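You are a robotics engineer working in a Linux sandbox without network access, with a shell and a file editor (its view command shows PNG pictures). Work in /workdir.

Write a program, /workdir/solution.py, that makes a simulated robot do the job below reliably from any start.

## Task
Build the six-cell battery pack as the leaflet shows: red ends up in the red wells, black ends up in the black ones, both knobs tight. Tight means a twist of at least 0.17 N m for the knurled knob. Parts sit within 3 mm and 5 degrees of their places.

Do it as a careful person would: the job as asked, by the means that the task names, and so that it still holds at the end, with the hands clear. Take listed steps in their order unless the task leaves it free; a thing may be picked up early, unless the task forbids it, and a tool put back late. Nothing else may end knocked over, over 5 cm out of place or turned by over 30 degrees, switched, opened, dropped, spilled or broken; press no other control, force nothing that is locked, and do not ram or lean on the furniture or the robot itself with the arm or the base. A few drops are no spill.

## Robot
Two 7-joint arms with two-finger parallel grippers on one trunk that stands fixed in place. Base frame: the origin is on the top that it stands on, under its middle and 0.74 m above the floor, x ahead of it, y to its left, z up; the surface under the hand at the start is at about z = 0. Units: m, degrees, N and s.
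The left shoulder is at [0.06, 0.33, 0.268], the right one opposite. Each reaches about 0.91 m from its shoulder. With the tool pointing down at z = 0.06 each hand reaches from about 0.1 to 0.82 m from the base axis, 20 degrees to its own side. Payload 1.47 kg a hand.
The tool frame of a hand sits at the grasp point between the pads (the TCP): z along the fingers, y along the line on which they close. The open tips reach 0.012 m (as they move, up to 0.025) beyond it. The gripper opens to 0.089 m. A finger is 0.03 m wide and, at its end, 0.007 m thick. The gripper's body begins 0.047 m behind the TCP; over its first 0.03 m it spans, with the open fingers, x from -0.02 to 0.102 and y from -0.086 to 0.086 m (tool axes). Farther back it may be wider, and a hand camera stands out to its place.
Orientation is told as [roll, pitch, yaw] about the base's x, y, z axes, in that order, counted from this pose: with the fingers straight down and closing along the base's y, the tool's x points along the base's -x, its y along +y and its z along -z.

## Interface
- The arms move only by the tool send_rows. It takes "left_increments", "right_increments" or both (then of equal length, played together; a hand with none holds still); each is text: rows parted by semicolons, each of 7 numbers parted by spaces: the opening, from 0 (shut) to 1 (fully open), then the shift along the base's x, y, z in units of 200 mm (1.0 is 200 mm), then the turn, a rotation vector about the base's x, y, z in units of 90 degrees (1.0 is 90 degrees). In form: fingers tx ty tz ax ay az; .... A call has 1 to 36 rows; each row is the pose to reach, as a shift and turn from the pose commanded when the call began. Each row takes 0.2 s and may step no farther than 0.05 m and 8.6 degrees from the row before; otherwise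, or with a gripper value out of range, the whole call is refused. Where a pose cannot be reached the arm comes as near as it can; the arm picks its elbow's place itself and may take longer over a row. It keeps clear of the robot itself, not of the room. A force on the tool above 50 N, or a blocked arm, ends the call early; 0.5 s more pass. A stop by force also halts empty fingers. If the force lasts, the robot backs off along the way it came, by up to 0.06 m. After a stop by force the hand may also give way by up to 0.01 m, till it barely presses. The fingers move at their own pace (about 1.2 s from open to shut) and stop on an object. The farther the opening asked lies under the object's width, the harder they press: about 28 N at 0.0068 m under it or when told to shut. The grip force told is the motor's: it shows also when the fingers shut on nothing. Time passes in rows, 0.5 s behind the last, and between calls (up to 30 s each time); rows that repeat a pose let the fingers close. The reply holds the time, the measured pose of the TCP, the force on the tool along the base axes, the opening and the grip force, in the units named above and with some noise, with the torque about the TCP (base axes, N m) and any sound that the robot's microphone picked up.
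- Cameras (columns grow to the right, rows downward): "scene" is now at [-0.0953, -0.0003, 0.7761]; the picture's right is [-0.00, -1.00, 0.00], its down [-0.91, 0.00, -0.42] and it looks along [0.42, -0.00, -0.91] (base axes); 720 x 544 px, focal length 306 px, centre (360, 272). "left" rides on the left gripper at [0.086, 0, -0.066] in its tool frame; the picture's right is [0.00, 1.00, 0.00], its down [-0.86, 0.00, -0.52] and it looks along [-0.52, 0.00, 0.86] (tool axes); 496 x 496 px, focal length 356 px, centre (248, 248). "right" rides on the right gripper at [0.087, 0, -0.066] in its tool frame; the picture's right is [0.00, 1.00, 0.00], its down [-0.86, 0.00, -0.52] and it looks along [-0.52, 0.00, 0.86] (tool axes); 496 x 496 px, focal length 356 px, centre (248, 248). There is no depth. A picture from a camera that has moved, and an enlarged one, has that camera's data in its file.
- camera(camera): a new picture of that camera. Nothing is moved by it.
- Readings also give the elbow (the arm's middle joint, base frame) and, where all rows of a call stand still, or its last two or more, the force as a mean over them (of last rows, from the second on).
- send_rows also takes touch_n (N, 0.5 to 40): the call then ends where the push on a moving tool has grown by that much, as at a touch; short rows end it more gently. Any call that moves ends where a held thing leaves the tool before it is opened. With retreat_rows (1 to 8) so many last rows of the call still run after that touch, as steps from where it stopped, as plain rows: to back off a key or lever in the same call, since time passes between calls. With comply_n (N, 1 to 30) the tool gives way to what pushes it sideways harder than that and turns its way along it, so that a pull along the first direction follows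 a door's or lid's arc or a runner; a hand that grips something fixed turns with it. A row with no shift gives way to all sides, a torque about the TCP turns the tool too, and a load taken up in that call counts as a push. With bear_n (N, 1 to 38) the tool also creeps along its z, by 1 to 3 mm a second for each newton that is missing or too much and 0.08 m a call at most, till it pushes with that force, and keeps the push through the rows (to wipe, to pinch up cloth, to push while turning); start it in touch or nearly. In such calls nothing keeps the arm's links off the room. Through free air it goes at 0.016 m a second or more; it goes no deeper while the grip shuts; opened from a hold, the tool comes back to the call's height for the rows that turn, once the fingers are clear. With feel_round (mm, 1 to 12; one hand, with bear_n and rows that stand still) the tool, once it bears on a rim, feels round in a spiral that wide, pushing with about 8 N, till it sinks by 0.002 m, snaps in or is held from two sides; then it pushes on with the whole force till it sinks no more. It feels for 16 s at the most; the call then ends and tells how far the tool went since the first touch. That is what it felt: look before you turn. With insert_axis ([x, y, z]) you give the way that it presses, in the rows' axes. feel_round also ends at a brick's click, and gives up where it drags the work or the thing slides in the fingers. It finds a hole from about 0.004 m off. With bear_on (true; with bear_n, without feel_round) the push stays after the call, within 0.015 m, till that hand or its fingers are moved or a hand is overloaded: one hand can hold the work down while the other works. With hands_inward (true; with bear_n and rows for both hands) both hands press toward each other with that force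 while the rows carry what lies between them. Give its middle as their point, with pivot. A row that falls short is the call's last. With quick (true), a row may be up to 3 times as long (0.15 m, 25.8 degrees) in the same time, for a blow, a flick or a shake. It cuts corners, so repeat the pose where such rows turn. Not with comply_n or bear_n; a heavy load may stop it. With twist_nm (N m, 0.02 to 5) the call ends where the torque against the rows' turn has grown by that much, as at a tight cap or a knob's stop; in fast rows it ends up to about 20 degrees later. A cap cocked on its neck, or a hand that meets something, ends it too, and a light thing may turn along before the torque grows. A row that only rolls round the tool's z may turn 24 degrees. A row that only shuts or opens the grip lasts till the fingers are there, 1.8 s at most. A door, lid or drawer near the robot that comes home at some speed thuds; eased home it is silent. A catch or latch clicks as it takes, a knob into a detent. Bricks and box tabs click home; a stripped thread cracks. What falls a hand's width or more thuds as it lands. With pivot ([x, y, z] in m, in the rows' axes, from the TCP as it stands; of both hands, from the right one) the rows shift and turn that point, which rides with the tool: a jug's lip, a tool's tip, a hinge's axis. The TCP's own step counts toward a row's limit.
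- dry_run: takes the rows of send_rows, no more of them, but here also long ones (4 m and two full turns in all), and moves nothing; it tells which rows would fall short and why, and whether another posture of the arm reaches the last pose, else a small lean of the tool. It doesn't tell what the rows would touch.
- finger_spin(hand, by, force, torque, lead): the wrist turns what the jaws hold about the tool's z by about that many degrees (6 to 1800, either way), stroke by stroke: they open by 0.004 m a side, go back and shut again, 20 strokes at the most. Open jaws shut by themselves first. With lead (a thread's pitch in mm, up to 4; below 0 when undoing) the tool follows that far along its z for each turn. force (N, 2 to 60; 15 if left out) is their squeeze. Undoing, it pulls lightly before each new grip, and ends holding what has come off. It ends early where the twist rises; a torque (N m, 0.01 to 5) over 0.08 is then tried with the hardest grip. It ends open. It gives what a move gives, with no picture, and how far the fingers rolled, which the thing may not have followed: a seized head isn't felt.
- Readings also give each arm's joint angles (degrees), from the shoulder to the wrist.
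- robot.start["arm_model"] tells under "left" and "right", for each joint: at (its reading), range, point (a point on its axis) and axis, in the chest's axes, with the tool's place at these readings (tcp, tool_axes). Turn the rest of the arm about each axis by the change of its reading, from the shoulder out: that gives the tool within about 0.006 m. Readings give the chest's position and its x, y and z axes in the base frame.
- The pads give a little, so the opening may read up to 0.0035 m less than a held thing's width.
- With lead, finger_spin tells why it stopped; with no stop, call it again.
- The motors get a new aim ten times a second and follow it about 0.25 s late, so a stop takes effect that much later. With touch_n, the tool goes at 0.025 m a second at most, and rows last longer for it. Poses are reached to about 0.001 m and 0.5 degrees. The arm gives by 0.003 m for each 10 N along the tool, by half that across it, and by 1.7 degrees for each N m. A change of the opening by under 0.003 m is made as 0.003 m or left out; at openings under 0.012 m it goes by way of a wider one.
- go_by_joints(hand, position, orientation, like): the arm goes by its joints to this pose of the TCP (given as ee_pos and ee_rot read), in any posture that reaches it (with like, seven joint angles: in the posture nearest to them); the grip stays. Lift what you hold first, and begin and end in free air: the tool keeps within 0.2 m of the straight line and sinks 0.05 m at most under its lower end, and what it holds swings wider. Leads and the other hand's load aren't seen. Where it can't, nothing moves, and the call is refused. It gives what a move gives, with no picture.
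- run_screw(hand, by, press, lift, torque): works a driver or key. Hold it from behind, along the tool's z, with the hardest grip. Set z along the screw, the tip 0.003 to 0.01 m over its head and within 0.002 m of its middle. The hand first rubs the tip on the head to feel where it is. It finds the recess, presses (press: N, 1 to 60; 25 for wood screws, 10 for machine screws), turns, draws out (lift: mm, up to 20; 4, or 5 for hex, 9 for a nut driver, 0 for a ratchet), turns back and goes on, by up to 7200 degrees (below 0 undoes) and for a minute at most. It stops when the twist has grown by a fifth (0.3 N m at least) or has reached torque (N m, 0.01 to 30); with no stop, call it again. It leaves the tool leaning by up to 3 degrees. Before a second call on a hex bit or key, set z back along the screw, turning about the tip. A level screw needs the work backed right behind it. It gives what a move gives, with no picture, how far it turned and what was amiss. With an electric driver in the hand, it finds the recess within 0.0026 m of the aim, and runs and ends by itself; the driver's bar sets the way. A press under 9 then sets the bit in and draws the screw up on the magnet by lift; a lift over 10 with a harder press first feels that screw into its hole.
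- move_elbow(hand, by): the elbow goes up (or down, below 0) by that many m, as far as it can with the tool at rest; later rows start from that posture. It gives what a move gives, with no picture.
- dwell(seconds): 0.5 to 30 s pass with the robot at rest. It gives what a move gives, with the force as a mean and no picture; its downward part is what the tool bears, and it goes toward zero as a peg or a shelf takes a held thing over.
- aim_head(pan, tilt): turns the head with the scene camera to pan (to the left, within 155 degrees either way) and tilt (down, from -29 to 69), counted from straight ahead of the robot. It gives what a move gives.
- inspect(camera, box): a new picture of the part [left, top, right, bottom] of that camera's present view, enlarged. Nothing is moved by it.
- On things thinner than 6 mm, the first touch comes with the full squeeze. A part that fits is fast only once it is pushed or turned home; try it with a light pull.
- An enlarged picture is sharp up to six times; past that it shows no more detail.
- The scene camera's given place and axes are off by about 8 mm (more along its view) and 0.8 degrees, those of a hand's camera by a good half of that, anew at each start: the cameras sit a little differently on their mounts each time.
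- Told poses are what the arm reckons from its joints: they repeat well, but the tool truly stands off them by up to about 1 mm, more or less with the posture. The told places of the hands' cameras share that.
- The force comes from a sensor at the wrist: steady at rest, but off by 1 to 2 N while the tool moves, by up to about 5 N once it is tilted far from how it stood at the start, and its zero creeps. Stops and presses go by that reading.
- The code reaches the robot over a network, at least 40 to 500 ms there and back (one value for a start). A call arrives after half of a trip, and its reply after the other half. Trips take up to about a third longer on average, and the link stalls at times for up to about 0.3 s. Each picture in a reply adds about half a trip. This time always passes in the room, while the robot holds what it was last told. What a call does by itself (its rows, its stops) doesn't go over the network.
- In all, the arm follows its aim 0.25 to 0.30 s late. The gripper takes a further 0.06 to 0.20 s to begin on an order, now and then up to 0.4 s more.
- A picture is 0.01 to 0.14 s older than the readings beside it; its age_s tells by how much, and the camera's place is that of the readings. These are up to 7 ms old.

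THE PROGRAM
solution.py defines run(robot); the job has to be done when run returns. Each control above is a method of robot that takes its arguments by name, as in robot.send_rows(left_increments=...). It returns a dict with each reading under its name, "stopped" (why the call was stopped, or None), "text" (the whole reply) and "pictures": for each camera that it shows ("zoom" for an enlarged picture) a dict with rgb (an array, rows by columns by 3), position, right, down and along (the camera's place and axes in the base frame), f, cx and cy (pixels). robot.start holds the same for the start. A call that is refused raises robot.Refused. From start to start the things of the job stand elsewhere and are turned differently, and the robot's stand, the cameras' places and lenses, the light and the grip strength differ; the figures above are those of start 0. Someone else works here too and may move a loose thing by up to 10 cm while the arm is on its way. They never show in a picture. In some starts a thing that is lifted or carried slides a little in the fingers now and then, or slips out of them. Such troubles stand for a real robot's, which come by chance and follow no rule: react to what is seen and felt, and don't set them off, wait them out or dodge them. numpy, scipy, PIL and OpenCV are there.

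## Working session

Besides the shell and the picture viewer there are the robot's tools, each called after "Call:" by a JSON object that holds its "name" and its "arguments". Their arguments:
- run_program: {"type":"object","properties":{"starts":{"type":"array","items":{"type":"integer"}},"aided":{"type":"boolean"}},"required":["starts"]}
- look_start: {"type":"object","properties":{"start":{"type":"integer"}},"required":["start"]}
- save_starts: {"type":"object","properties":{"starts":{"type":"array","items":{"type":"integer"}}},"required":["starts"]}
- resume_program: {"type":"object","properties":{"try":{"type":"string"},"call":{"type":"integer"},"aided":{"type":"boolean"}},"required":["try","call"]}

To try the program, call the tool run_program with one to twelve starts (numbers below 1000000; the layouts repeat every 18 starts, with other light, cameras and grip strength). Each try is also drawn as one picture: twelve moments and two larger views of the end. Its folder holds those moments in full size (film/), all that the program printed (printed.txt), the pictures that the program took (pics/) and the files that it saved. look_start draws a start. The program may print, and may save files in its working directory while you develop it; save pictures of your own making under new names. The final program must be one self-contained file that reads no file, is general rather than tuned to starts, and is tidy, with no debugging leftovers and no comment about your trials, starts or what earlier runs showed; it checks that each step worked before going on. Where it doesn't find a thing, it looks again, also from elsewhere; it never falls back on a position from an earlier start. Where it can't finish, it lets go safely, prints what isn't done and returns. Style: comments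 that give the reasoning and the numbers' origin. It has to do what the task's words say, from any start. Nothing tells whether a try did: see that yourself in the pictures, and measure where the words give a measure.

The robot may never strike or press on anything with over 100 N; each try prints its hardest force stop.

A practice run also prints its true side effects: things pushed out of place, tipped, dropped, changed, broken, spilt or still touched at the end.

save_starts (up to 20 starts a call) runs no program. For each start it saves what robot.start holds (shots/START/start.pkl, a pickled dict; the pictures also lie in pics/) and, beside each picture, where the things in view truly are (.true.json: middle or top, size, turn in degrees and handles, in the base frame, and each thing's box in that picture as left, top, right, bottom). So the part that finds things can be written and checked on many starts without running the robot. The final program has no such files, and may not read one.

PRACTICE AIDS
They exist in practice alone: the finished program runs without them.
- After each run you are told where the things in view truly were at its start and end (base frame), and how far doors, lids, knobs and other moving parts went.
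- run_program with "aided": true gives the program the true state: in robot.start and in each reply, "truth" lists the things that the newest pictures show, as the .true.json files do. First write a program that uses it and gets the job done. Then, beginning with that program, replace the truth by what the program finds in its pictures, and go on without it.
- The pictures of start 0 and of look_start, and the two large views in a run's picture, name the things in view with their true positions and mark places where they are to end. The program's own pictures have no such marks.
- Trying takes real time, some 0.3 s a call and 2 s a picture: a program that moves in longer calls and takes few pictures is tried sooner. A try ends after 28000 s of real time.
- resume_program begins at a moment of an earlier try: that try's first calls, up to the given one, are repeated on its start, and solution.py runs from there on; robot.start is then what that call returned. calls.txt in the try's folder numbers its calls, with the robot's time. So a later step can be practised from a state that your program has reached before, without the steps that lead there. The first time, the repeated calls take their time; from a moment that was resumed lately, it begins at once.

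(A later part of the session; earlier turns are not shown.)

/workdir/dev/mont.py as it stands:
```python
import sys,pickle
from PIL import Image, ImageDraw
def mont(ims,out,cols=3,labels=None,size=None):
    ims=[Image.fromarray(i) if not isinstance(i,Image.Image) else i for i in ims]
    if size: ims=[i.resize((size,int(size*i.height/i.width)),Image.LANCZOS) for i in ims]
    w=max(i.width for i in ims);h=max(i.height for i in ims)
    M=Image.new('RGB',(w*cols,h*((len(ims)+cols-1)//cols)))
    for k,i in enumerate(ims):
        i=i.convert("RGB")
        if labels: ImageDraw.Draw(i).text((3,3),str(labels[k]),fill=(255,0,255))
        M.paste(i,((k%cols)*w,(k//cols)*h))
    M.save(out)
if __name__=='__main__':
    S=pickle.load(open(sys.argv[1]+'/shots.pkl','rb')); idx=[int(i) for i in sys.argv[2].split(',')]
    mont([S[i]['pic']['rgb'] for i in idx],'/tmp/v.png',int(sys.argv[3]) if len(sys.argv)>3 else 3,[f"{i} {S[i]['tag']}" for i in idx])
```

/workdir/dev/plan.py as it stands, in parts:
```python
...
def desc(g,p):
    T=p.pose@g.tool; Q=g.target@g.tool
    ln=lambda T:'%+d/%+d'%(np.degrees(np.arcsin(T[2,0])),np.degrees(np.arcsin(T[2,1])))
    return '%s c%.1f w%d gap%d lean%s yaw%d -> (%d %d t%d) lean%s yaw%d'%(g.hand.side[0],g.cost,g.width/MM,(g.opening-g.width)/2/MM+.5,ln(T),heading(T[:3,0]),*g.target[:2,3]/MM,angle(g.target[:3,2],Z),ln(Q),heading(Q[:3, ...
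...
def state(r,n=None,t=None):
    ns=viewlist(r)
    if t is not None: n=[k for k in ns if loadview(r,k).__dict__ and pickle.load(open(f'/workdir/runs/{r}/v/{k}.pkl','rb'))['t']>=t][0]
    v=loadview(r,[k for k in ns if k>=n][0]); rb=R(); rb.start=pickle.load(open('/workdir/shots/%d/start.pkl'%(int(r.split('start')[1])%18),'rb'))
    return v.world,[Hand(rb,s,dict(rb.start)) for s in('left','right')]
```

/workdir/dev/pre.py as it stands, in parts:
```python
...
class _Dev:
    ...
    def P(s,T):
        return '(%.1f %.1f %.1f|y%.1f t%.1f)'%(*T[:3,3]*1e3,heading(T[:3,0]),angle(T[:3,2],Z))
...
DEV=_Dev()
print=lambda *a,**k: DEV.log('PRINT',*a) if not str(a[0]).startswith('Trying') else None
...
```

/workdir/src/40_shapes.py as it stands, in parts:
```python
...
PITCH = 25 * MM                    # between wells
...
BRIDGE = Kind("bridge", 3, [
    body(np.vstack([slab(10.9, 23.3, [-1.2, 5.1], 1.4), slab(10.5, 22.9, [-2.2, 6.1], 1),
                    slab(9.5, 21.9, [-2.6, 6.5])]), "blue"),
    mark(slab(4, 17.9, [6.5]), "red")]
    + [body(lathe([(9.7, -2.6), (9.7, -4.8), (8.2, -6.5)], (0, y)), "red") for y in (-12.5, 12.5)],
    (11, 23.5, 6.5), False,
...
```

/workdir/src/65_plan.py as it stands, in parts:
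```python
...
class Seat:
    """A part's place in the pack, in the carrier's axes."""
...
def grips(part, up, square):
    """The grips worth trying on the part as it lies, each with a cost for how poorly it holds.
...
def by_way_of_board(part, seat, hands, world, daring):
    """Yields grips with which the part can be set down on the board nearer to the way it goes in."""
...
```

View /workdir/runs/039_start100/film.png

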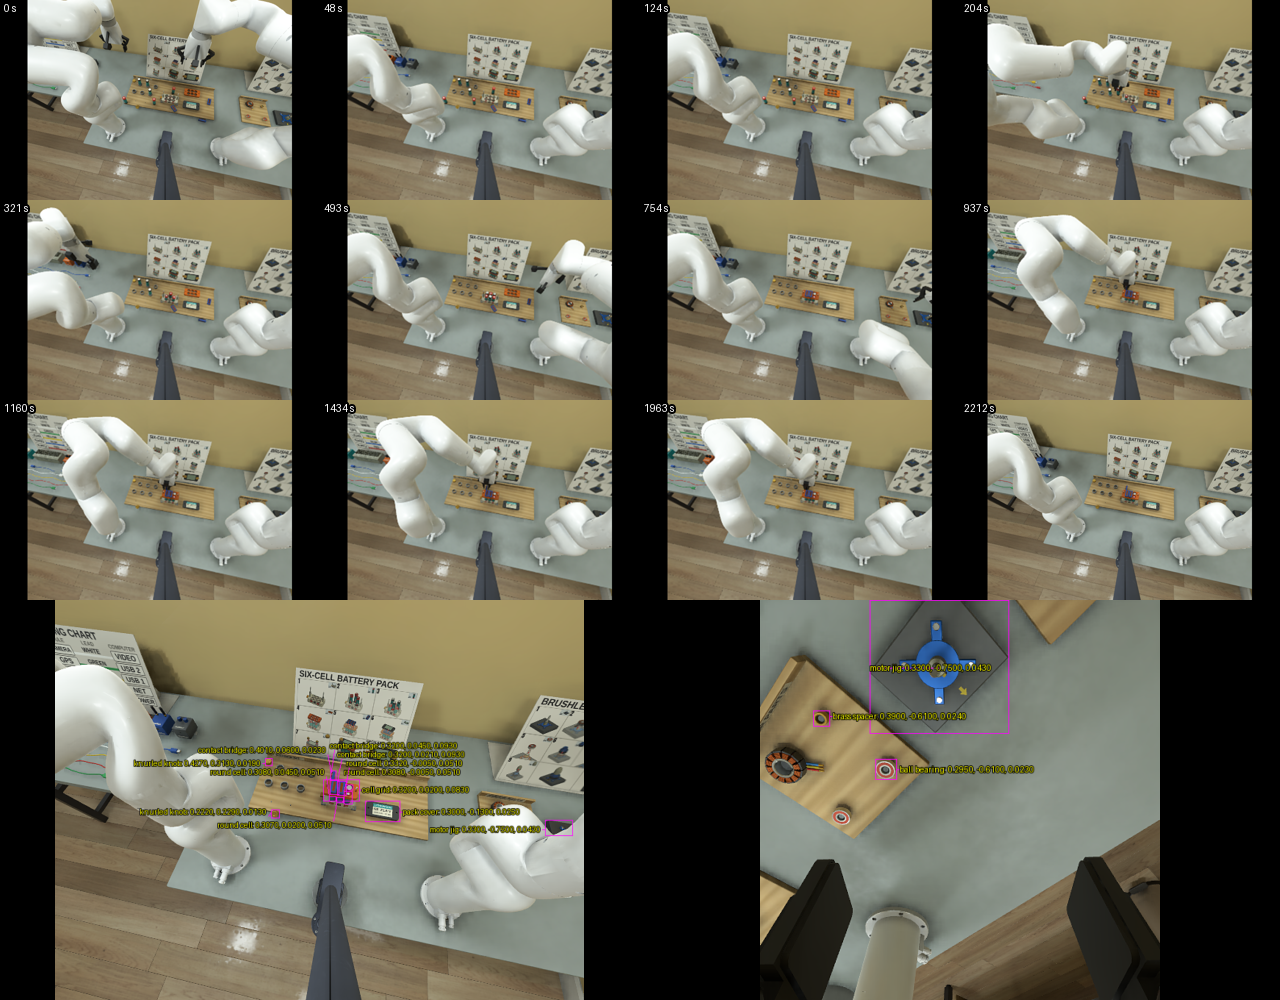

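```bash
cd /workdir; grep -nE "DONE|examined|DIRECT|STAGE|review|survey|dry_run" runs/039_start100/log.txt | cut -c1-250 | awk -F: '$1>480 && $1<790'; cat dev/mkresume.py; cat dev/x_resume.py | head -60; ls dev
```

```text
493: 655.2 examined bridge (256.6 -17.0 18.6|y132.4 t0.0) 0.95 was (256.6 -17.0 18.0|y132.4 t0.0)
494: 655.2 STAGE bridge r c5.5 w22 gap6 at[ 6.  0. 29.] lean+9/+0 yaw42 -> (400 -80 t0) lean+10/+0 yaw90
524: 706.1 examined bridge (399.6 -80.5 18.6|y0.4 t0.0) 0.93 was (400.1 -80.5 18.1|y-179.7 t0.3)
525: 706.1 DIRECT bridge r c4.4 w47 gap6 at[ 8.  0. 24.] lean+0/+0 yaw0 -> (320 20 t0) lean+0/+0 yaw89
551: 735.8 DONE bridge 2 (-0.8 0.3 55.0|y-179.6 t0.9)
559: 745.9 examined bridge (212.6 -212.6 10.7|y-173.8 t90.0) 0.83 was (212.2 -213.2 10.7|y176.5 t90.0)
565: 757.9 STAGE bridge l c8.6 w13 gap6 at[ 0.  0. 31.] lean+0/+0 yaw-92 -> (400 59 t89) lean+0/+0 yaw0
601: 815.9 examined bridge (401.9 59.2 22.8|y115.8 t90.0) 0.92 was (401.0 59.1 23.1|y62.7 t90.1)
602: 815.9 STAGE bridge l c4.1 w13 gap6 at[ 0.  0. 27.] lean+0/+0 yaw0 -> (400 59 t89) lean+0/+0 yaw0
630: 862.5 examined bridge (402.3 59.6 22.7|y118.0 t90.0) 0.92 was (401.4 59.7 23.0|y-142.6 t89.9)
631: 862.5 STAGE bridge l c4.1 w13 gap6 at[ 0.  0. 27.] lean+0/+0 yaw0 -> (400 59 t89) lean+0/+0 yaw0
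659: 908.1 examined bridge (402.1 59.6 22.5|y109.2 t90.0) 0.93 was (401.1 59.2 23.0|y72.8 t90.2)
660: 908.1 STAGE bridge l c4.1 w13 gap6 at[ 0.  0. 27.] lean+0/+0 yaw0 -> (400 59 t89) lean+0/+0 yaw0
688: 954.6 examined bridge (402.5 59.1 22.8|y105.2 t90.0) 0.92 was (400.7 59.6 23.2|y17.0 t90.0)
689: 954.6 STAGE bridge l c4.0 w13 gap6 at[ 0.  0. 27.] lean+0/+0 yaw0 -> (400 59 t89) lean+0/+0 yaw0
718:1001.1 examined bridge (401.4 59.2 22.6|y112.8 t90.0) 0.92 was (400.4 59.3 23.3|y-128.1 t89.9)
719:1001.1 STAGE bridge l c4.1 w13 gap6 at[ 0.  0. 27.] lean+0/+0 yaw0 -> (400 59 t89) lean+0/+0 yaw0
749:1049.4 examined bridge (402.9 59.6 22.7|y118.0 t90.0) 0.91 was (401.6 59.5 22.8|y40.5 t90.1)
750:1049.4 STAGE bridge l c4.0 w13 gap6 at[ 0.  0. 27.] lean+0/+0 yaw0 -> (400 59 t89) lean+0/+0 yaw0
778:1096.0 examined bridge (400.9 59.2 22.7|y114.2 t90.0) 0.92 was (400.1 59.3 22.8|y-167.4 t89.9)
779:1096.0 STAGE bridge l c4.1 w13 gap6 at[ 0.  0. 27.] lean+0/+0 yaw0 -> (400 59 t89) lean+0/+0 yaw0
"""mkresume.py RUN CALL: writes x_resume.py, which takes the job up with the state that run had at that call."""
from util import *
run,n=sys.argv[1],int(sys.argv[2]); ns=[k for k in viewlist(run) if k<=n]; last={}
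for k in ns[::-1]:
    v=loadview(run,k); last.setdefault(v.cam,v)
    if len(last)==3: break
w=loadview(run,ns[-1]).world
first=os.environ.get('FIRST',run)
v=[v for v in map(lambda k:loadview(first,k),viewlist(first)[:14]) if v.cam=='left'][1]; red=red_wells(v,w.board)
S=dict(mount={c:(inv(v.told)@v.pose).tolist() for c,v in last.items()},white={c:list(map(float,v.white)) for c,v in last.items()},board=w.board.tolist(),carrier=w.carrier.tolist(),
       loose=[(p.kind.name,p.pose.tolist()) for p in w.loose],built=[(p.kind.name,p.pose.tolist()) for p in w.built],red=[bool(r) for r in red])
open('/workdir/dev/x_resume.py','w').write('''
S=%r
_init=Job.__init__
def _init2(self,robot):
    robot.start['pictures']={s:robot.camera(camera=s)['pictures'][s] for s in('left','right')}
    _init(self,robot)
def _build(self):
    K={k.name:k for k in KINDS}; w=self.world=World(np.array(S['board']),[h.chain.shoulder for h in self.hands]); w.carrier=np.array(S['carrier'])
    for h in self.hands: h.mount,h.white,h.asked=np.array(S['mount'][h.side]),np.array(S['white'][h.side]),h.opening
    self.head_mount,self.head_white,self.red_wells=np.array(S['mount']['scene']),np.array(S['white']['scene']),S['red']
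    self.head_look(); self.steps=self.leaflet()
    w.loose=[Part(K[k],np.array(T)) for k,T in S['loose']+S['built']]
    for p in w.loose[len(S['loose']):]: self.accept(p,[s for st in self.steps for s in st if s.part is None])
    todo=[st for st in self.steps if any(s.part is None for s in st)]
    for step in todo[:STEPS]: self.do_step(step)
Job.__init__=_init2; Job.build=_build; STEPS=%s
'''%(S,sys.argv[3] if len(sys.argv)>3 else 1))

S={'mount': {'right': [[0.9999945187655691, -0.0012725733022582045, 0.00305663148056332, 0.0024609012380588935], [0.0012618999009173647, 0.9999931092707878, 0.0034912776433232815, 0.001596395639708592], [-0.00306105332486324, -0.0034874013438496673, 0.9999892339342515, 0.005045408272857543], [0.0, 0.0, 0.0, 1.0]], 'scene': [[0.9999576868315504, -0.005033745898657233, 0.007699736925645726, 0.005879021030468747], [0.005011185628849911, 0.9999831029436028, 0.0029464972218714255, -0.006618856177709187], [-0.007714438741062655, -0.0029077877352104873, 0.9999660155252268, 0.009023587941740185], [0.0, 0.0, 0.0, 1.0]], 'left': [[0.9999580642199689, 0.009123149451141727, 0.0007987149343337629, -0.00046951082459403826], [-0.009121108145476179, 0.9999552186058542, -0.0025231268533365742, 0.0020454040893376213], [-0.0008216980301325677, 0.0025157358787505062, 0.9999964979365363, -0.006518086366556652], [0.0, 0.0, 0.0, 1.0]]}, 'white': {'right': [0.03963962197303772, -0.23422133922576904], 'scene': [0.04302893579006195, -0.1852976679801941], 'left': [0.04475003480911255, -0.20568597316741943]}, 'board': [[-9.965187689742194e-05, 0.9999999950347518, 0.0, 0.27053910615701127], [-0.9999999950347518, -9.965187689742194e-05, 0.0, 0.020669708926388447], [0.0, 0.0, 1.0, 0.038], [0.0, 0.0, 0.0, 1.0]], 'carrier': [[-9.965187689742194e-05, 0.9999999950347518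, 0.0, 0.27053910615701127], [-0.9999999950347518, -9.965187689742194e-05, 0.0, 0.020669708926388447], [0.0, 0.0, 1.0, 0.038], [0.0, 0.0, 0.0, 1.0]], 'loose': [('knob', [[0.9995509175006444, -0.029966036167957396, 3.008463697124866e-11, 0.19449927641750733], [0.029966036167957396, 0.9995509175006442, 3.5498668000764205e-11, -0.0033682057462203494], [-3.1134877638453874e-11, -3.4581209880279144e-11, 0.9999999999999998, 0.018621210532016517], [0.0, 0.0, 0.0, 1.0]]), ('knob', [[0.9991337736360736, -0.04161372826052056, 3.1886802726960756e-10, 0.18831979681688749], [0.041613728260520566, 0.9991337736360735, -3.218884266855015e-10, 0.05185644394976109], [-3.0519683569102865e-10, 3.3487888696797924e-10, 1.0000000000000004, 0.018871643037535732], [0.0, 0.0, 0.0, 1.0]]), ('cover', [[0.49760950590165104, 0.8674006327235827, 0.0009602015641610008, 0.331002806360984], [0.8674010786589325, -0.49760866035057505, -0.00099492985903059, -0.11923100274921405], [-0.00038519817522984133, 0.0013279664280422267, -0.9999990440633088, 0.017013612976393668], [0.0, 0.0, 0.0, 1.0]])], 'built': [('cell', [[-0.8648746901625903, 0.5019553098756984, 0.005712898017166025, 0.2582525439110036], [-0.5019583665356461, -0.8648912181505664, 0.000989459900019152, 0.045737538316421446], [0.005437699975960376, -0.0020118781324240213, 0.9999831917414167, 0.051511152755782226], [0.0, 0.0, 0.0, 1.0]]), ('cell', [[0.8666715397520425, 0.49886980359799643, -0.0030596146686179358, 0.28322619996007864], [-0.4988782900689324, 0.8666653069574307, -0.00342014828332358, 0.020969630520462603], [0.0009454531835715622, 0.004490520513038292, 0.9999894706164656, 0.051830303962813046], [0.0, 0.0, 0.0, 1.0]]), ('cell', [[0.9667666632279305, -0.25541625431888754, -0.011169418106786141, 0.25821852805745366], [0.25545879043384856,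 0.9668166098409462, 0.0025395522706877405, -0.003936169928757936], [0.010150136019272971, -0.005308480514235216, 0.9999343952347179, 0.051430481128365416], [0.0, 0.0, 0.0, 1.0]]), ('cell', [[0.2576025333747081, -0.9662170809607667, -0.008092419822741224, 0.28280651399197926], [-0.9661885766708707, -0.25767203930165694, 0.009206219248002063, 0.04577186941697507], [-0.01098039660710026, 0.00544725818926915, -0.9999248763125013, 0.05159911692508619], [0.0, 0.0, 0.0, 1.0]]), ('cell', [[0.2591428408113275, 0.9657990716351968, -0.00878301114807473, 0.258235045087676], [0.9658094417958538, -0.259053040774372, 0.010180579724762016, 0.020760526608507638], [0.007557128701819288, -0.011120939445189847, -0.999909603170027, 0.05150436263132052], [0.0, 0.0, 0.0, 1.0]]), ('cell', [[0.9650294935564065, 0.26199110982834023, -0.008873270940376253, 0.28310374605316907], [0.2619177154420302, -0.9650515831530118, -0.00863436109362242, -0.0041623000604215366], [-0.010825290014332491, 0.006008346260160081, -0.9999233534983191, 0.051654953521337886], [0.0, 0.0, 0.0, 1.0]]), ('grid', [[0.0019425259042576918, -0.9999761211119599, 0.006632028271184929, 0.27042679318214097], [0.9999975819773912, 0.0019356455614679346, -0.0010437028460696196, 0.020759865915914923], [0.0010308406675195612, 0.006634039654605465, 0.999977463188735, 0.08239805163609541], [0.0, 0.0, 0.0, 1.0]]), ('bridge', [[0.0034478662917776857, -0.999837290023069, -0.01770609209732836, 0.27108109643038664], [0.9999917130301277, 0.003408988202880923, 0.0022254596162679884, 0.0456236120216537], [-0.002164737652706249, -0.017713618454671242, 0.999840758137083, 0.09302616686231764], [0.0, 0.0, 0.0, 1.0]]), ('bridge', [[0.015436656438173536, 0.9998626035798008, -0.006040165612873862, 0.27113807184691746], [-0.9989672437309374, 0.015680449552948176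, 0.042644688466791585, 0.021305948767746132], [0.042733541751439896, 0.005375636189196199, 0.9990720429202975, 0.09295087630105116], [0.0, 0.0, 0.0, 1.0]]), ('bridge', [[0.002846272685352003, 0.9999483404778182, -0.00975782288518054, 0.2715411954275431], [-0.9999948838081304, 0.0028603789745490376, 0.001431988019001913, -0.002963194482574656], [0.0014598251146032235, 0.009753697133902187, 0.9999513659687933, 0.0929184789964803], [0.0, 0.0, 0.0, 1.0]])], 'red': [True, False, False, True, True, False]}
_init=Job.__init__
def _init2(self,robot):
    robot.start['pictures']={s:robot.camera(camera=s)['pictures'][s] for s in('left','right')}
    _init(self,robot)
def _build(self):
    K={k.name:k for k in KINDS}; w=self.world=World(np.array(S['board']),[h.chain.shoulder for h in self.hands]); w.carrier=np.array(S['carrier'])
    for h in self.hands: h.mount,h.white,h.asked=np.array(S['mount'][h.side]),np.array(S['white'][h.side]),h.opening
    self.head_mount,self.head_white,self.red_wells=np.array(S['mount']['scene']),np.array(S['white']['scene']),S['red']
    self.head_look(); self.steps=self.leaflet()
    w.loose=[Part(K[k],np.array(T)) for k,T in S['loose']+S['built']]
    for p in w.loose[len(S['loose']):]: self.accept(p,[s for st in self.steps for s in st if s.part is None])
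    todo=[st for st in self.steps if any(s.part is None for s in st)]
    for step in todo[:STEPS]: self.do_step(step)
Job.__init__=_init2; Job.build=_build; STEPS=1
base0.py
base1.py
cal1.py
cal2.py
cal3.py
cal4.py
det.py
ed.py
exp_body.py
exp_elbow.py
exp_torque.py
kin.py
mkresume.py
mont.py
plan.py
post.py
post2.py
pre.py
reg.py
res.py
run_collect.py
run_dry.py
run_elbow.py
run_steps.py
show.py
slips.py
sum.sh
t.py
t1.py
t_body.py
t_edge.py
util.py
x_body.py
x_drag.py
x_drop.py
x_resume.py
x_unwind.py
```

```bash
cd /workdir; cat dev/pre.py
```

```text
import pickle as _pickle, sys as _sys, time as _time, os as _os
_print=print
class _Dev:
    def __init__(s): s.n=0; s.f=None; s.truth=None; s.t=0; s.job=None; s.t0=_time.time()
    def open(s):
        if s.f is None: s.f=open('log.txt','w',buffering=1); _os.makedirs('v',exist_ok=True); np.set_printoptions(precision=1,suppress=True,linewidth=200)
    def log(s,*a):
        s.open(); _print('%6.1f'%s.t,*a,file=s.f)
    def call(s,hand,control,arguments,reply):
        s.n+=1
        if reply.get('truth'): s.truth=reply['truth']
        if hand.side+'_ee_pos' in reply:
            s.t=reply['time']; h=hand.side
            opts={k:v for k,v in arguments.items() if 'increments' not in k}
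            rows=arguments.get(h+'_increments','').count(';')+1
            s.log('    .%d %s %s x%d'%(s.n,h[0],control,rows),opts or '',s.P(hand.pose),'op %.1f g %.0f F'%(hand.opening*1e3,hand.read('grasp_force')),hand.force,'M',np.array(hand.read('moment'))*100,'q',np.round(hand.read('joint angles')).astype(int),'e%.2f'%hand.read('elbow')[2],(reply['stopped'] or '').replace('the force on the tool changed by as much as was asked','TOUCH').split('; the commanded')[0],*[f'{k}: {v}' for k,v in reply.items() if not k.startswith(('left_','right_','left joints','right joints','chest','head','time','text','stopped','pictures','truth'))])
        elif control=='dry_run' and 'every row' not in reply['text']: s.log('    .%d dry'%s.n,reply['text'][:300])
    def trouble(s,t):
        s.log("TROUBLE",t); s.nt=getattr(s,"nt",0)+1+4*isinstance(t,NotFound)
        if s.nt>getattr(s,"most",14): raise SystemExit
    def end(s,job): pass
    def guess(s,*a): pass
    def hole(s,r): s.log('hole %.2f'%r)
    def P(s,T):
        return '(%.1f %.1f %.1f|y%.1f t%.1f)'%(*T[:3,3]*1e3,heading(T[:3,0]),angle(T[:3,2],Z))
    def D(s,A,B):
        return 'd%s r%s'%(np.round((A[:3,3]-B[:3,3])*1e3,1),np.round(np.degrees(rotvec(A[:3,:3]@B[:3,:3].T)),1))
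    def held(s,load,still,score,slid,better): s.log('held',s.D(still,load.pose),'%.2f'%score,'| loose',s.D(slid,load.pose),'%.2f'%better)
    def G(s,g,p):
        T=p.pose@g.tool; Q=g.target@g.tool
        ln=lambda T:'%+d/%+d'%(np.degrees(np.arcsin(T[2,0])),np.degrees(np.arcsin(T[2,1])))
        return '%s %s c%.1f w%d gap%d at%s lean%s yaw%d -> (%d %d t%d) lean%s yaw%d'%(p.kind.name,g.hand.side[0],g.cost,g.width/MM,(g.opening-g.width)/2/MM+.5,np.round(inv(g.tool)[:3,3]*1e3),ln(T),heading(T[:3,0]),*g.target[:2,3]/MM,angle(g.target[:3,2],Z),ln(Q),heading(Q[:3,0]))
    def view(s,cam,view):
        s.open(); view.n=s.n
        import copy
        j=s.job; w=getattr(j,'world',None)
        d=dict(cam=cam,png=cv2.imencode('.png',view.rgb.astype(np.uint8))[1],told=view.told,pose=view.pose,tool=view.tool,f=view.f,centre=view.centre,truth=s.truth,t=s.t,white=view.white,
               load=None if cam=='scene' else [h.load and (h.load.kind.name,h.load.pose) for h in j.hands if h.side==cam][0],
               opening=None if cam=='scene' else j.readings[cam+'_opening'],
               world=w and dict(board=w.board,carrier=w.carrier,loose=[(p.kind.name,p.pose) for p in w.loose],built=[(p.kind.name,p.pose) for p in w.built]))
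        _pickle.dump(d,open('v/%d.pkl'%s.n,'wb')); s.log('    .%d view %s'%(s.n,cam))
DEV=_Dev()

print=lambda *a,**k: DEV.log('PRINT',*a) if not str(a[0]).startswith('Trying') else None
_run=run
def run(robot):
    try: _run(robot)
    except SystemExit: DEV.log('ABORT')
    except Exception:
        import traceback; DEV.log('CRASH',traceback.format_exc())
    DEV.log('END cpu %.0f real %.0f'%(_time.process_time(),_time.time()-DEV.t0))
```

```bash
cd /workdir; cat dev/plan.py; cat dev/util.py; sed -n 555,632p runs/039_start100/log.txt | cut -c1-260
```

```text
from util import *
class R:
    Refused=Exception
def setup(r):
    V=[loadview(r,n) for n in viewlist(r)]; w=V[-1].world; w.loose=[]
    W={cam:white_of([v for v in V if v.cam==cam][-1 if cam=='scene' else 1],w.carrier) for cam in('scene','left','right')}
    for v in V: v.white=W[v.cam]
    for v in [v for v in V if v.cam=='scene'][-2:]: spot(v,w,0.44)
    L=[l.split() for l in open(f'runs/{r}/log.txt') if 'LOOK' in l]
    for a,b in zip(L,L[1:]):
        if a[3:]!=b[3:]: continue
        c=np.array(a[4:7],float); kind=KIND[a[3]]; vs=[[v for v in V if v.n==int(x[2])][0] for x in(a,b)]
        old=min(w.all(kind),key=lambda p:np.linalg.norm(p.middle-c)); old=old if np.linalg.norm(old.middle-c)<0.02 else None
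        p=identify(kind,[Sighting(v,w,old) for v in vs],c,0.02,w,old)
        if old: w.loose.remove(old)
        w.loose.append(p); p.exact=True
    rb=R(); rb.start=pickle.load(open('shots/%d/start.pkl'%(int(r.split('start')[1])%18),'rb'))
    return w,[Hand(rb,s,dict(rb.start)) for s in('left','right')]
def desc(g,p):
    T=p.pose@g.tool; Q=g.target@g.tool
    ln=lambda T:'%+d/%+d'%(np.degrees(np.arcsin(T[2,0])),np.degrees(np.arcsin(T[2,1])))
    return '%s c%.1f w%d gap%d lean%s yaw%d -> (%d %d t%d) lean%s yaw%d'%(g.hand.side[0],g.cost,g.width/MM,(g.opening-g.width)/2/MM+.5,ln(T),heading(T[:3,0]),*g.target[:2,3]/MM,angle(g.target[:3,2],Z),ln(Q),heading(Q[:3,0]))
if __name__=='__main__':
  S={CELL:Seat('c',CELL,WELLS[0],13,22),GRID:Seat('g',GRID,(0,0),44,39),BRIDGE:Seat('b',BRIDGE,(0,0),55.5,2),COVER:Seat('v',COVER,(0,0),67,14),KNOB:Seat('k',KNOB,POSTS[0],78.5,4)}
  for r in sys.argv[1:]:
    w,hands=setup(r); print(r)
    for kind in (CELL,GRID,BRIDGE,COVER,KNOB):
        for p in w.all(kind):
            if not hasattr(p,'exact'): continue
            seat=Seat('c',CELL,WELLS[1],14,21,True) if kind is CELL and p.tilt>170 else S[kind]
            t=time.process_time(); g=straight_in(p,seat,hands,w); tag='direct'
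            if not g: g=list(itertools.islice(by_way_of_board(p,seat,hands,w),1)); tag='STAGE'
            if tag=='STAGE' or 5<p.tilt<170 or len(sys.argv)<3: print('  ',kind.name,DEV.P(p.pose),tag,desc(g[0],p) if g else 'NONE','%.1fs'%(time.process_time()-t))
        w.loose=[p for p in w.loose if p.kind is not kind]
def state(r,n=None,t=None):
    ns=viewlist(r)
    if t is not None: n=[k for k in ns if loadview(r,k).__dict__ and pickle.load(open(f'/workdir/runs/{r}/v/{k}.pkl','rb'))['t']>=t][0]
    v=loadview(r,[k for k in ns if k>=n][0]); rb=R(); rb.start=pickle.load(open('/workdir/shots/%d/start.pkl'%(int(r.split('start')[1])%18),'rb'))
    return v.world,[Hand(rb,s,dict(rb.start)) for s in('left','right')]
import glob,pickle,sys,time,json,os
sys.path.insert(0,'/workdir/dev')
from mont import mont
from scipy.optimize import least_squares
for _f in sorted(glob.glob('/workdir/src/*.py')):
    exec(compile(open(_f).read(),_f,'exec'))
np.set_printoptions(precision=3,suppress=True,linewidth=160)
def toolpose(r,h): return pose(Rotation.from_euler('xyz',r[h+'_ee_rot'],degrees=True).as_matrix()@DOWN,r[h+'_ee_pos'])
def draw(view,items,up=1,crop=None,found=True,reach=4):
    im=cv2.resize(view.rgb.astype(np.uint8),None,fx=up,fy=up,interpolation=cv2.INTER_CUBIC)
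    for shape,T in items:
        p,n,q,w=edges(shape,T,view,reach,4)
        uv=view.project(apply(T,p))
        for a,b,ww in zip(uv,q,w):
            good=ww>0 and np.linalg.norm(a-b)<1.5
            x,y=((a+0.5)*up-0.5).round().astype(int)
            im[max(y,0):y+1+(up>1),max(x,0):x+1+(up>1)]=(0,255,0) if good else (255,0,255)
    return im
def dimfit(make,x0,scale,views,rounds,verbose=True):
    """make(x)->list of (shape,T,view index list, mount). Free fit of any numbers."""
    x=np.array(x0,float); scale=np.array(scale,float)
    for reach in rounds:
        sets=[]
        for j,(shape,T,vi,mount) in enumerate(make(x)):
            for i in vi:
                v=views[i]; v.pose=v.told@mount
                p,n,q,w=edges(shape,T,v,reach,5)
                _,_,own=outline(shape,T,v,5)
                # express each point as a mix of two piece points
                idx=[]
                for pt,k in zip(p,own):
                    P=shape[k].points; uv=v.project(apply(T,P)) 
                    idx.append(k)
                A=np.zeros((len(p),2),int);Bf=np.zeros(len(p)); off=np.cumsum([0]+[len(s.points) for s in shape])
                for k in set(own):
                    P=shape[k].points; a=cv2.convexHull(v.project(apply(T,P)).astype(np.float32),returnPoints=False)[:,0]; b=np.roll(a,-1)
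                    m=own==k; d=P[b]-P[a]; t=np.clip(((p[m][:,None]-P[a])*d).sum(2)/((d*d).sum(1)+1e-18),0,1)
                    e=np.linalg.norm(P[a]+t[...,None]*d-p[m][:,None],axis=2).argmin(1)
                    A[m]=np.c_[a[e],b[e]]+off[k]; Bf[m]=t[np.arange(len(e)),e]
                g=w>0; sets.append((j,i,A[g],Bf[g],n[g],q[g],w[g],own[g],len(p)))
        xs=x.copy()
        def res(z,split=False):
            x=xs+z*scale; M=make(x); out=[]
            PP=[np.vstack([s.points for s in m[0]]) for m in M]
            for j,i,A,Bf,n,q,w,own,_ in sets:
                v=views[i]; v.pose=v.told@M[j][3]
                P=PP[j][A[:,0]]*(1-Bf[:,None])+PP[j][A[:,1]]*Bf[:,None]
                out.append(((q-v.project(apply(M[j][1],P)))*n).sum(1)*np.sqrt(w))
            if split: return out
            return np.concatenate(out+[(x-x0)/scale*0.3])
        r=least_squares(res,np.zeros(len(x)),loss='cauchy',f_scale=max(0.4,reach/6),max_nfev=8,diff_step=None,x_scale=1.0,jac=lambda z:np.array([(res(z+e*1e-3)-r0)/1e-3 for r0 in [res(z)] for e in np.eye(len(z))]).T)
        x=xs+r.x*scale
    out=res(r.x,True)
    if verbose: print("med res",np.round(np.percentile([np.median(np.abs(o)) for o in out if len(o)],[10,50,90,100]),2),"found",np.round(np.percentile([len(o)/max(1,s[-1]) for o,s in zip(out,sets)],[0,50]),2))
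    return x
def step6(v): return nudged(np.eye(4),np.r_[np.array(v[:3])*MM,np.radians(v[3:6])])
class _Q:
    def __getattr__(s,k): return lambda *a,**k: None
    def P(s,T): return '(%.1f %.1f %.1f|y%.1f t%.1f)'%(*T[:3,3]*1e3,heading(T[:3,0]),angle(T[:3,2],Z))
DEV=_Q()
KIND={k.name:k for k in (CELL,GRID,BRIDGE,COVER,KNOB)}
TRUE={'round cell':CELL,'cell grid':GRID,'contact bridge':BRIDGE,'pack cover':COVER,'knurled knob':KNOB}
def loadview(run,n):
    d=pickle.load(open(glob.glob(f'/workdir/runs/{run}/v/{n}.pkl')[0],'rb')); v=View.__new__(View)
    v.rgb=cv2.imdecode(d['png'],1).astype(np.float32); v.size=np.array(v.rgb.shape[1::-1])
    for k in ('told','pose','tool','f','centre','cam','truth','opening'): setattr(v,k,d[k])
    v.load=d.get('load'); v.held=[]; v.blockers=[]; v.fingers=[] if v.cam=='scene' else [(p,v.tool,0.8*MM) for p in finger_shape(v.opening)]
    v.n=n; v.world=None; v.white=d.get('white')
    if d['world']:
        w=World(d['world']['board'],[np.array([.06,.33,.268]),np.array([.06,-.33,.268])]); w.carrier=d['world']['carrier']
        w.loose=[Part(KIND[k],T) for k,T in d['world']['loose']]; w.built=[Part(KIND[k],T) for k,T in d['world']['built']]; v.world=w
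    return v
def viewlist(run): return sorted(int(os.path.basename(f)[:-4]) for f in glob.glob(f'/workdir/runs/{run}/v/*.pkl'))
 742.2     .451 r send_rows x8  (277.8 -152.8 160.5|y-23.8 t179.9) op 88.8 g 0 F [-0.6  0.5 -0.5] M [ -7. -11.  -1.] q [ 22 -35  17 159  12  56  53] e0.54 
 744.6     .452 r send_rows x8  (238.1 -165.1 159.3|y-76.9 t179.6) op 88.8 g 0 F [-0.8  0.7 -0.5] M [-10. -12.  -1.] q [ 17 -49  26 164  22  63 101] e0.50 
 745.9     .453 r send_rows x3  (212.7 -183.4 159.5|y-89.8 t179.6) op 88.8 g 0 F [-0.9  0.5 -0.3] M [ -6. -15.  -1.] q [ 17 -59  26 168  24  70 112] e0.46 
 745.9     .454 view right
 745.9 examined bridge (212.6 -212.6 10.7|y-173.8 t90.0) 0.83 was (212.2 -213.2 10.7|y176.5 t90.0)
 751.4     .455 r send_rows x8  (339.1 -327.1 198.5|y-77.7 t179.4) op 88.8 g 0 F [-1.4  0.8 -0.8] M [-12. -21.  -1.] q [ -5 -37   5 155   4  63  75] e0.53 
 753.6     .456 r send_rows x8  (255.5 -531.9 249.0|y-61.0 t179.8) op 88.8 g 0 F [-1.1  0.6 -0.5] M [ -9. -15.  -1.] q [-17 -43 -23 147 -16  74  31] e0.51 
 756.0     .457 r send_rows x8  (281.7 -729.6 300.5|y-45.1 t179.7) op 88.8 g 0 F [-1.5  0.5 -0.6] M [ -7. -23.  -1.] q [ -8  -8 -50 110  -6  74 -11] e0.56 
 757.9     .458 r go_by_joints x1 {'hand': 'right', 'position': [0.2799855639727559, -0.7300737362916618, 0.2999473982881332], 'like': [-61.19188684070302, -4.448121292231088, 0.0, 110.05122255591648, 0.002908923752577101, 74.39067242533294, -16.20734292267062
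 757.9     .460 dry left hand would fall short: row 16, 17, 18, 19, 20, 21, 22, 23, 24, 25, 26, 27, 28 (row 16: the arm would meet the other arm; short by 0.011 m and 13.0 degrees; another posture of the arm reaches the last pose)
 757.9 STAGE bridge l c8.6 w13 gap6 at[ 0.  0. 31.] lean+0/+0 yaw-92 -> (400 59 t89) lean+0/+0 yaw0
 763.1     .463 l send_rows x8  (280.7 502.1 254.8|y10.1 t179.6) op 25.2 g 0 F [-0.3 -0.1  0.3] M [ 1. -8.  2.] q [-39 -40   1 147   0  73 -28] e0.53 
 765.4     .464 l send_rows x8  (335.8 281.4 217.0|y-18.3 t179.8) op 25.2 g 0 F [-0.5  0.   0.3] M [  0. -10.   2.] q [-16 -42  22 152  16  68 -23] e0.52 
 767.9     .465 l send_rows x8  (232.9 78.6 176.4|y-50.4 t179.8) op 25.2 g 0 F [-0.6  0.   0.3] M [ -2. -11.   2.] q [  8 -41  44 152  31  64 -21] e0.51 
 770.2     .466 l send_rows x8  (217.3 -155.0 130.3|y-84.2 t179.7) op 25.2 g 0 F [-0.6  0.1  0.4] M [ -3. -13.   1.] q [ 16  28  62 114 -30  56   9] e0.51 
 771.5     .467 l move_elbow x1 {'hand': 'left', 'by': 0.3} (217.6 -154.6 130.5|y-84.1 t179.8) op 25.2 g 0 F [-0.5  0.1  0.3] M [ -2. -12.   2.] q [ 28  20  47 116 -19  52   2] e0.53  left hand out of reach, approached as far as the arm can: row 1
 772.7     .468 l move_elbow x1 {'hand': 'left', 'by': 0.3} (217.5 -154.6 130.6|y-84.1 t179.8) op 25.2 g 0 F [-0.4  0.   0. ] M [-2. -8.  2.] q [ 39  17  36 116 -13  51  -3] e0.53  left hand out of reach, approached as far as the arm can: row 1
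 773.7     .469 l move_elbow x1 {'hand': 'left', 'by': 0.3} (217.5 -154.5 130.4|y-84.1 t179.8) op 25.2 g 0 F [-0.5  0.1  0. ] M [ -2. -10.   2.] q [ 38  17  36 116 -13  51  -3] e0.53  left hand out of reach, approached as far as the arm can: row 1
 775.0     .470 l send_rows x3  (212.6 -212.7 119.2|y-92.8 t179.8) op 25.2 g 0 F [-0.5  0.2  0.7] M [ -3. -10.   2.] q [ 46  28  33 102 -18  55  -6] e0.50 
 778.4     .471 l send_rows x4 {'touch_n': 5} (212.9 -212.5 57.1|y-92.7 t179.9) op 25.2 g 0 F [-0.5  0.   0.4] M [ -2. -10.   2.] q [ 48  34  30 105 -23  47  -4] e0.48 
 778.4     .472 view left
 778.4 confirm d[ 0.1  1.1 -0.1] r[ 0.   0.  -0.2] 0.98
 779.8     .473 l send_rows x2  (211.9 -211.5 57.1|y-92.7 t179.9) op 25.2 g 0 F [-0.5  0.   0.1] M [  0. -10.   2.] q [ 48  34  30 105 -22  47  -4] e0.49 
 780.9     .474 l send_rows x2  (213.0 -211.4 57.1|y-92.7 t179.9) op 25.2 g 0 F [-0.6  0.   0.2] M [ -1. -12.   1.] q [ 48  34  30 105 -22  47  -4] e0.48 
 783.0     .475 l send_rows x7 {'touch_n': 3.5} (213.2 -211.8 41.0|y-92.7 t179.9) op 25.2 g 0 F [-0.6 -0.1  0.4] M [  2. -13.   1.] q [ 48  36  29 105 -24  45  -3] e0.48 
 785.0     .476 l send_rows x3  (213.2 -211.7 40.9|y-92.7 t179.9) op 12.8 g 28 F [-0.5 -0.1  0.3] M [  0. -12.   2.] q [ 48  36  29 105 -24  45  -3] e0.48 
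 786.2     .477 l send_rows x3  (213.5 -211.3 57.0|y-92.7 t179.9) op 12.8 g 28 F [-0.6 -0.1  0. ] M [  1. -11.   2.] q [ 48  34  30 105 -22  47  -4] e0.48 
 786.2     .478 view left
 786.2 held d[ 0.1  0.1 -0. ] r[ 0.1 -0.5 -0.2] 0.99 | loose d[-0.4  0.   0.8] r[ 0.1 -2.7 -0.2] 0.98
 789.0     .479 l send_rows x8  (240.3 -172.2 165.1|y-80.0 t179.9) op 12.8 g 28 F [-0.5  0.4  0. ] M [ -7. -11.   3.] q [ 41  18  32 108 -12  57  -2] e0.53 
 791.4     .480 l send_rows x8  (347.3 -16.7 166.2|y-26.2 t179.7) op 12.8 g 28 F [-0.9  0.1 -0.1] M [ -1. -16.   2.] q [ 29   1  22 127  -1  52  25] e0.56 
 793.2     .481 l send_rows x5  (400.5 59.9 165.3|y-0.4 t179.7) op 12.8 g 28 F [-0.5 -0.1  0.1] M [  1. -11.   2.] q [ 22  -2  16 131   1  51  38] e0.56 
 798.1     .482 l send_rows x5 {'touch_n': 5} (400.3 59.8 67.4|y-0.5 t179.8) op 12.8 g 28 F [-0.5 -0.1  0.1] M [  1. -11.   2.] q [ 23   9  15 136  -4  35  41] e0.55 
 798.1     .483 view left
 798.1 held d[-0.1  0.1  0. ] r[ 0.1 -0.3 -0.1] 0.92 | loose d[-1.  -0.   1.5] r[ 0.  -3.6 -0.1] 0.94
 799.5     .484 l send_rows x2  (400.3 59.9 67.9|y-0.4 t179.2) op 12.8 g 28 F [-0.6 -0.1  0.2] M [  1. -12.   2.] q [ 23   9  15 136  -5  34  42] e0.55 
 803.8     .485 l send_rows x22 {'touch_n': 2.5} (400.7 59.3 53.4|y-0.4 t179.3) op 12.8 g 28 F [-0.4 -0.1  0.7] M [-1. -9.  2.] q [ 23  11  15 137  -6  32  43] e0.54 stopped in row 18 (left hand): TOUCH
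 803.8 set down at d[ 0.4 -0.8  0.2] r[ 0.1 -0.  -0.1]
 805.5     .486 l send_rows x3  (400.7 59.3 53.4|y-0.4 t179.3) op 22.9 g 0 F [-0.5 -0.   0.3] M [ -1. -11.   2.] q [ 23  11  15 137  -6  32  43] e0.54 
 807.0     .487 l send_rows x4  (400.3 60.0 69.6|y-0.3 t179.3) op 22.9 g 0 F [-0.4  0.   0.1] M [-1. -9.  1.] q [ 23   9  15 136  -5  35  42] e0.55 
 809.5     .488 l send_rows x7  (368.7 58.9 159.6|y0.1 t179.5) op 88.8 g 0 F [-0.3 -0.1  0.1] M [ 2. -8.  1.] q [ 24  -6  17 136   2  50  40] e0.56 
 809.5     .489 view left
 812.3     .490 l send_rows x8  (373.1 39.2 159.0|y-53.2 t179.7) op 88.8 g 0 F [-0.5  0.1  0.2] M [ -3. -10.   2.] q [ 27  -3  16 133   1  50 -11] e0.56 
 814.6     .491 l send_rows x8  (374.2 20.4 160.6|y-107.0 t179.7) op 88.8 g 0 F [-0.5  0.   0.3] M [  0. -11.   2.] q [ 28  -1  16 130   0  51 -62] e0.56 
 815.9     .492 l send_rows x3  (376.8 15.1 159.1|y-119.7 t179.7) op 88.8 g 0 F [-0.7  0.1  0.2] M [ -1. -12.   2.] q [ 28   0  16 129   0  50 -75] e0.56 
 815.9     .493 view left
 815.9 examined bridge (401.9 59.2 22.8|y115.8 t90.0) 0.92 was (401.0 59.1 23.1|y62.7 t90.1)
 815.9 STAGE bridge l c4.1 w13 gap6 at[ 0.  0. 27.] lean+0/+0 yaw0 -> (400 59 t89) lean+0/+0 yaw0
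 824.6     .496 l send_rows x8  (387.7 35.8 142.3|y-66.8 t179.9) op 24.8 g 0 F [-0.4  0.1  0.4] M [-2. -9.  2.] q [ 27   1  15 131  -1  48 -24] e0.56 
 826.9     .497 l send_rows x8  (398.1 54.6 123.8|y-13.9 t179.8) op 24.8 g 0 F [-0.5 -0.1  0.3] M [  1. -11.   2.] q [ 26   2  13 133  -1  45  26] e0.56 
 828.4     .498 l send_rows x3  (402.8 60.2 120.3|y-0.3 t179.8) op 24.8 g 0 F [-0.6  0.   0.2] M [  0. -11.   2.] q [ 26   3  12 133  -1  44  39] e0.56 
 831.4     .499 l send_rows x4 {'touch_n': 5} (401.4 58.7 68.9|y-0.4 t179.8) op 24.8 g 0 F [-0.2  0.   0.4] M [ 0. -6.  3.] q [ 26   9  12 135  -4  36  41] e0.55 
 831.4     .500 view left
 831.4 confirm d[-0.6 -0.2 -0.1] r[-0.   0.   0.1] 0.92
 834.0     .501 l send_rows x8 {'touch_n': 3.5} (402.2 58.3 49.3|y-0.5 t179.7) op 24.8 g 0 F [-0.5  0.1  0.3] M [ -1. -10.   3.] q [ 27  12  12 136  -5  32  42] e0.54 
 835.2     .502 l send_rows x2  (400.7 59.2 49.4|y-0.5 t179.7) op 24.8 g 0 F [-0.5  0.1  0.2] M [ -1. -10.   2.] q [ 27  12  12 136  -5  32  42] e0.54 
 837.1     .503 l send_rows x3  (400.8 59.2 49.4|y-0.5 t179.7) op 12.8 g 28 F [-0.5  0.   0.3] M [ -2. -10.   2.] q [ 27  12  12 136  -5  32  42] e0.54 
 838.6     .504 l send_rows x4  (400.5 59.1 69.5|y-0.5 t179.7) op 12.8 g 28 F [-0.6  0.   0. ] M [ -1. -11.   1.] q [ 26   9  12 136  -4  36  41] e0.55 
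 838.6     .505 view left
 838.6 held d[-0.5  0.  -0.1] r[ 0.  -0.5 -0.1] 0.89 | loose d[-1.  -0.   0.7] r[-0.1 -3.  -0.2] 0.94
 840.9     .506 l send_rows x6  (401.1 60.0 132.0|y0.0 t179.3) op 12.8 g 28 F [-0.4  0.1  0.1] M [-1. -9.  2.] q [ 26   1  13 134  -1  45  39] e0.56 
 844.5     .507 l send_rows x4 {'touch_n': 5} (399.2 60.0 64.3|y0.0 t179.3) op 12.8 g 28 F [-0.4  0.1  0.2] M [-2. -9.  2.] q [ 26   9  12 137  -4  34  42] e0.55 
 844.5     .508 view left
 844.5 held d[0.1 0.1 0. ] r[ 0.1 -0.3 -0.2] 0.93 | loose d[-0.8  0.   1.3] r[ 0.1 -3.3 -0.2] 0.96
 846.0     .509 l send_rows x2  (400.4 59.6 64.3|y0.1 t179.3) op 12.8 g 28 F [-0.5  0.1  0.2] M [-1. -9.  2.] q [ 26   9  12 136  -4  34  42] e0.55 
 850.2     .510 l send_rows x22 {'touch_n': 2.5} (401.0 59.9 49.6|y0.1 t179.3) op 12.8 g 28 F [-0.3  0.   0.5] M [-2. -8.  3.] q [ 26  12  12 137  -5  31  42] e0.54 stopped in row 18 (left hand): TOUCH
 850.2 set down at d[ 0.9 -0.2  0.1] r[-0.1  0.1  0.3]
 852.0     .511 l send_rows x3  (401.0 59.9 49.6|y0.1 t179.3) op 22.9 g 0 F [-0.4  0.1  0.3] M [-1. -9.  2.] q [ 26  12  12 137  -5  31  42] e0.54 
 853.6     .512 l send_rows x5  (400.3 59.8 69.5|y0.1 t179.3) op 22.9 g 0 F [-0.4  0.1  0.1] M [-2. -8.  2.] q [ 26   9  12 136  -4  34  42] e0.55 
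 856.0     .513 l send_rows x7  (369.2 59.9 160.0|y0.1 t179.8) op 88.8 g 0 F [-0.5  0.2  0.1] M [ -3. -10.   2.] q [ 27  -6  14 136   2  50  40] e0.56 
 856.0     .514 view left
 858.8     .515 l send_rows x8  (373.4 40.1 158.7|y-53.4 t179.9) op 88.8 g 0 F [-0.5  0.2  0.2] M [ -3. -10.   3.] q [ 30  -3  13 133   1  50 -11] e0.56 
 861.1     .516 l send_rows x8  (375.1 21.5 160.8|y-106.4 t179.8) op 88.8 g 0 F [-0.5  0.1  0.2] M [ -2. -10.   3.] q [ 31   0  14 129   0  51 -62] e0.56 
 862.5     .517 l send_rows x3  (376.4 15.4 159.3|y-119.6 t179.8) op 88.8 g 0 F [-0.4  0.2  0.2] M [-4. -8.  1.] q [ 31   0  14 128   0  51 -75] e0.56 
 862.5     .518 view left
 862.5 examined bridge (402.3 59.6 22.7|y118.0 t90.0) 0.92 was (401.4 59.7 23.0|y-142.6 t89.9)
 862.5 STAGE bridge l c4.1 w13 gap6 at[ 0.  0. 27.] lean+0/+0 yaw0 -> (400 59 t89) lean+0/+0 yaw0
 871.2     .521 l send_rows x8  (387.2 36.1 141.0|y-66.8 t179.7) op 24.8 g 0 F [-0.4  0.   0.3] M [ 0. -9.  2.] q [ 30   1  12 131   0  48 -25] e0.56 
```

```bash
cd /workdir; cp -r src /tmp/src_bak10; grep -n "free_spot\|Grip(" src/*.py; cat > dev/t_loop.py <<'E'
from plan import *
r='039_start100'
for n in (454,493):
    w,hands=state(r,n); p=min([p for p in w.loose if p.kind is BRIDGE],key=lambda p:-p.tilt)
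    seat=Seat('b',BRIDGE,(PITCH,0),54.5,3); t=time.process_time()
    print(DEV.P(p.pose), len(grips(p,1,False)), '%.2f'%(time.process_time()-t))
    for g in itertools.islice(by_way_of_board(p,seat,hands,w,False),5): print('   ',desc(g,p),'top',g.target[:3,2].round(1),'%.1fs'%(time.process_time()-t))
E
cd dev; export OMP_NUM_THREADS=1; python3 t_loop.py; cd ..; grep -h STAGE runs/03[79]_*/log.txt | grep -v "(400 59 t89)" | sed -E 's/.*STAGE ([a-z]+) .* t([0-9]+)\).*/\1 \2/' | awk '{t=($2<45||$2>135)?"face":"side"; print $1,t}' | sort | uniq -c
```

```text
src/65_plan.py:83:                        out.append(Grip(tool, width, cost + 2 * abs(c[2])))
src/65_plan.py:187:def free_spot(kind, R, grip, world):
src/65_plan.py:252:                    cost, grip.target = free_spot(kind, grip.target, grip, world)
src/75_handle.py:100:            grip, R = Grip(inv(hand.load.pose), hand.width, 0), held.pose[:3, :3]
src/75_handle.py:102:            spots = (free_spot(held.kind, turned, grip, self.world) for turned in (squared(R), R))
(212.2 -213.2 10.7|y176.5 t90.0) 3426 0.08
    l c20.0 w47 gap6 lean+0/+0 yaw176 -> (420 -180 t24) lean+65/+0 yaw30 top [0.4 0.2 0.9] 0.9s
    l c8.6 w13 gap6 lean+0/+0 yaw-93 -> (400 59 t89) lean+0/+0 yaw0 top [-0. -1.  0.] 2.4s
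    l c9.1 w13 gap6 lean+9/+0 yaw-93 -> (400 19 t89) lean+10/+0 yaw0 top [-0. -1.  0.] 2.4s
    l c9.4 w47 gap6 lean-9/+0 yaw-3 -> (400 -80 t89) lean-9/+0 yaw-60 top [-0.5  0.9  0. ] 2.4s
    r c6.8 w13 gap6 lean-19/+0 yaw86 -> (400 -120 t89) lean-20/+0 yaw90 top [-1.  0.  0.] 4.0s
(401.0 59.1 23.1|y62.7 t90.1) 3426 0.07
    l c4.1 w13 gap6 lean+0/+0 yaw0 -> (400 59 t89) lean+0/+0 yaw0 top [-0. -1.  0.] 3.0s
    r c4.1 w13 gap6 lean+0/+0 yaw0 -> (400 -80 t89) lean+0/+0 yaw0 top [-0. -1.  0.] 3.0s
    r c4.9 w13 gap6 lean-9/+0 yaw0 -> (400 -100 t89) lean-10/+0 yaw59 top [ 0.9 -0.5  0. ] 3.0s
    l c5.0 w13 gap6 lean-9/+0 yaw0 -> (400 59 t89) lean-10/+0 yaw30 top [ 0.5 -0.9  0. ] 3.0s
    l c5.0 w13 gap6 lean+9/+0 yaw0 -> (400 19 t89) lean+9/+0 yaw0 top [-0. -1.  0.] 3.0s
     42 bridge face
      1 bridge side
     29 cell face
     15 cell side
      3 grid face
     26 knob face
      6 knob side
```

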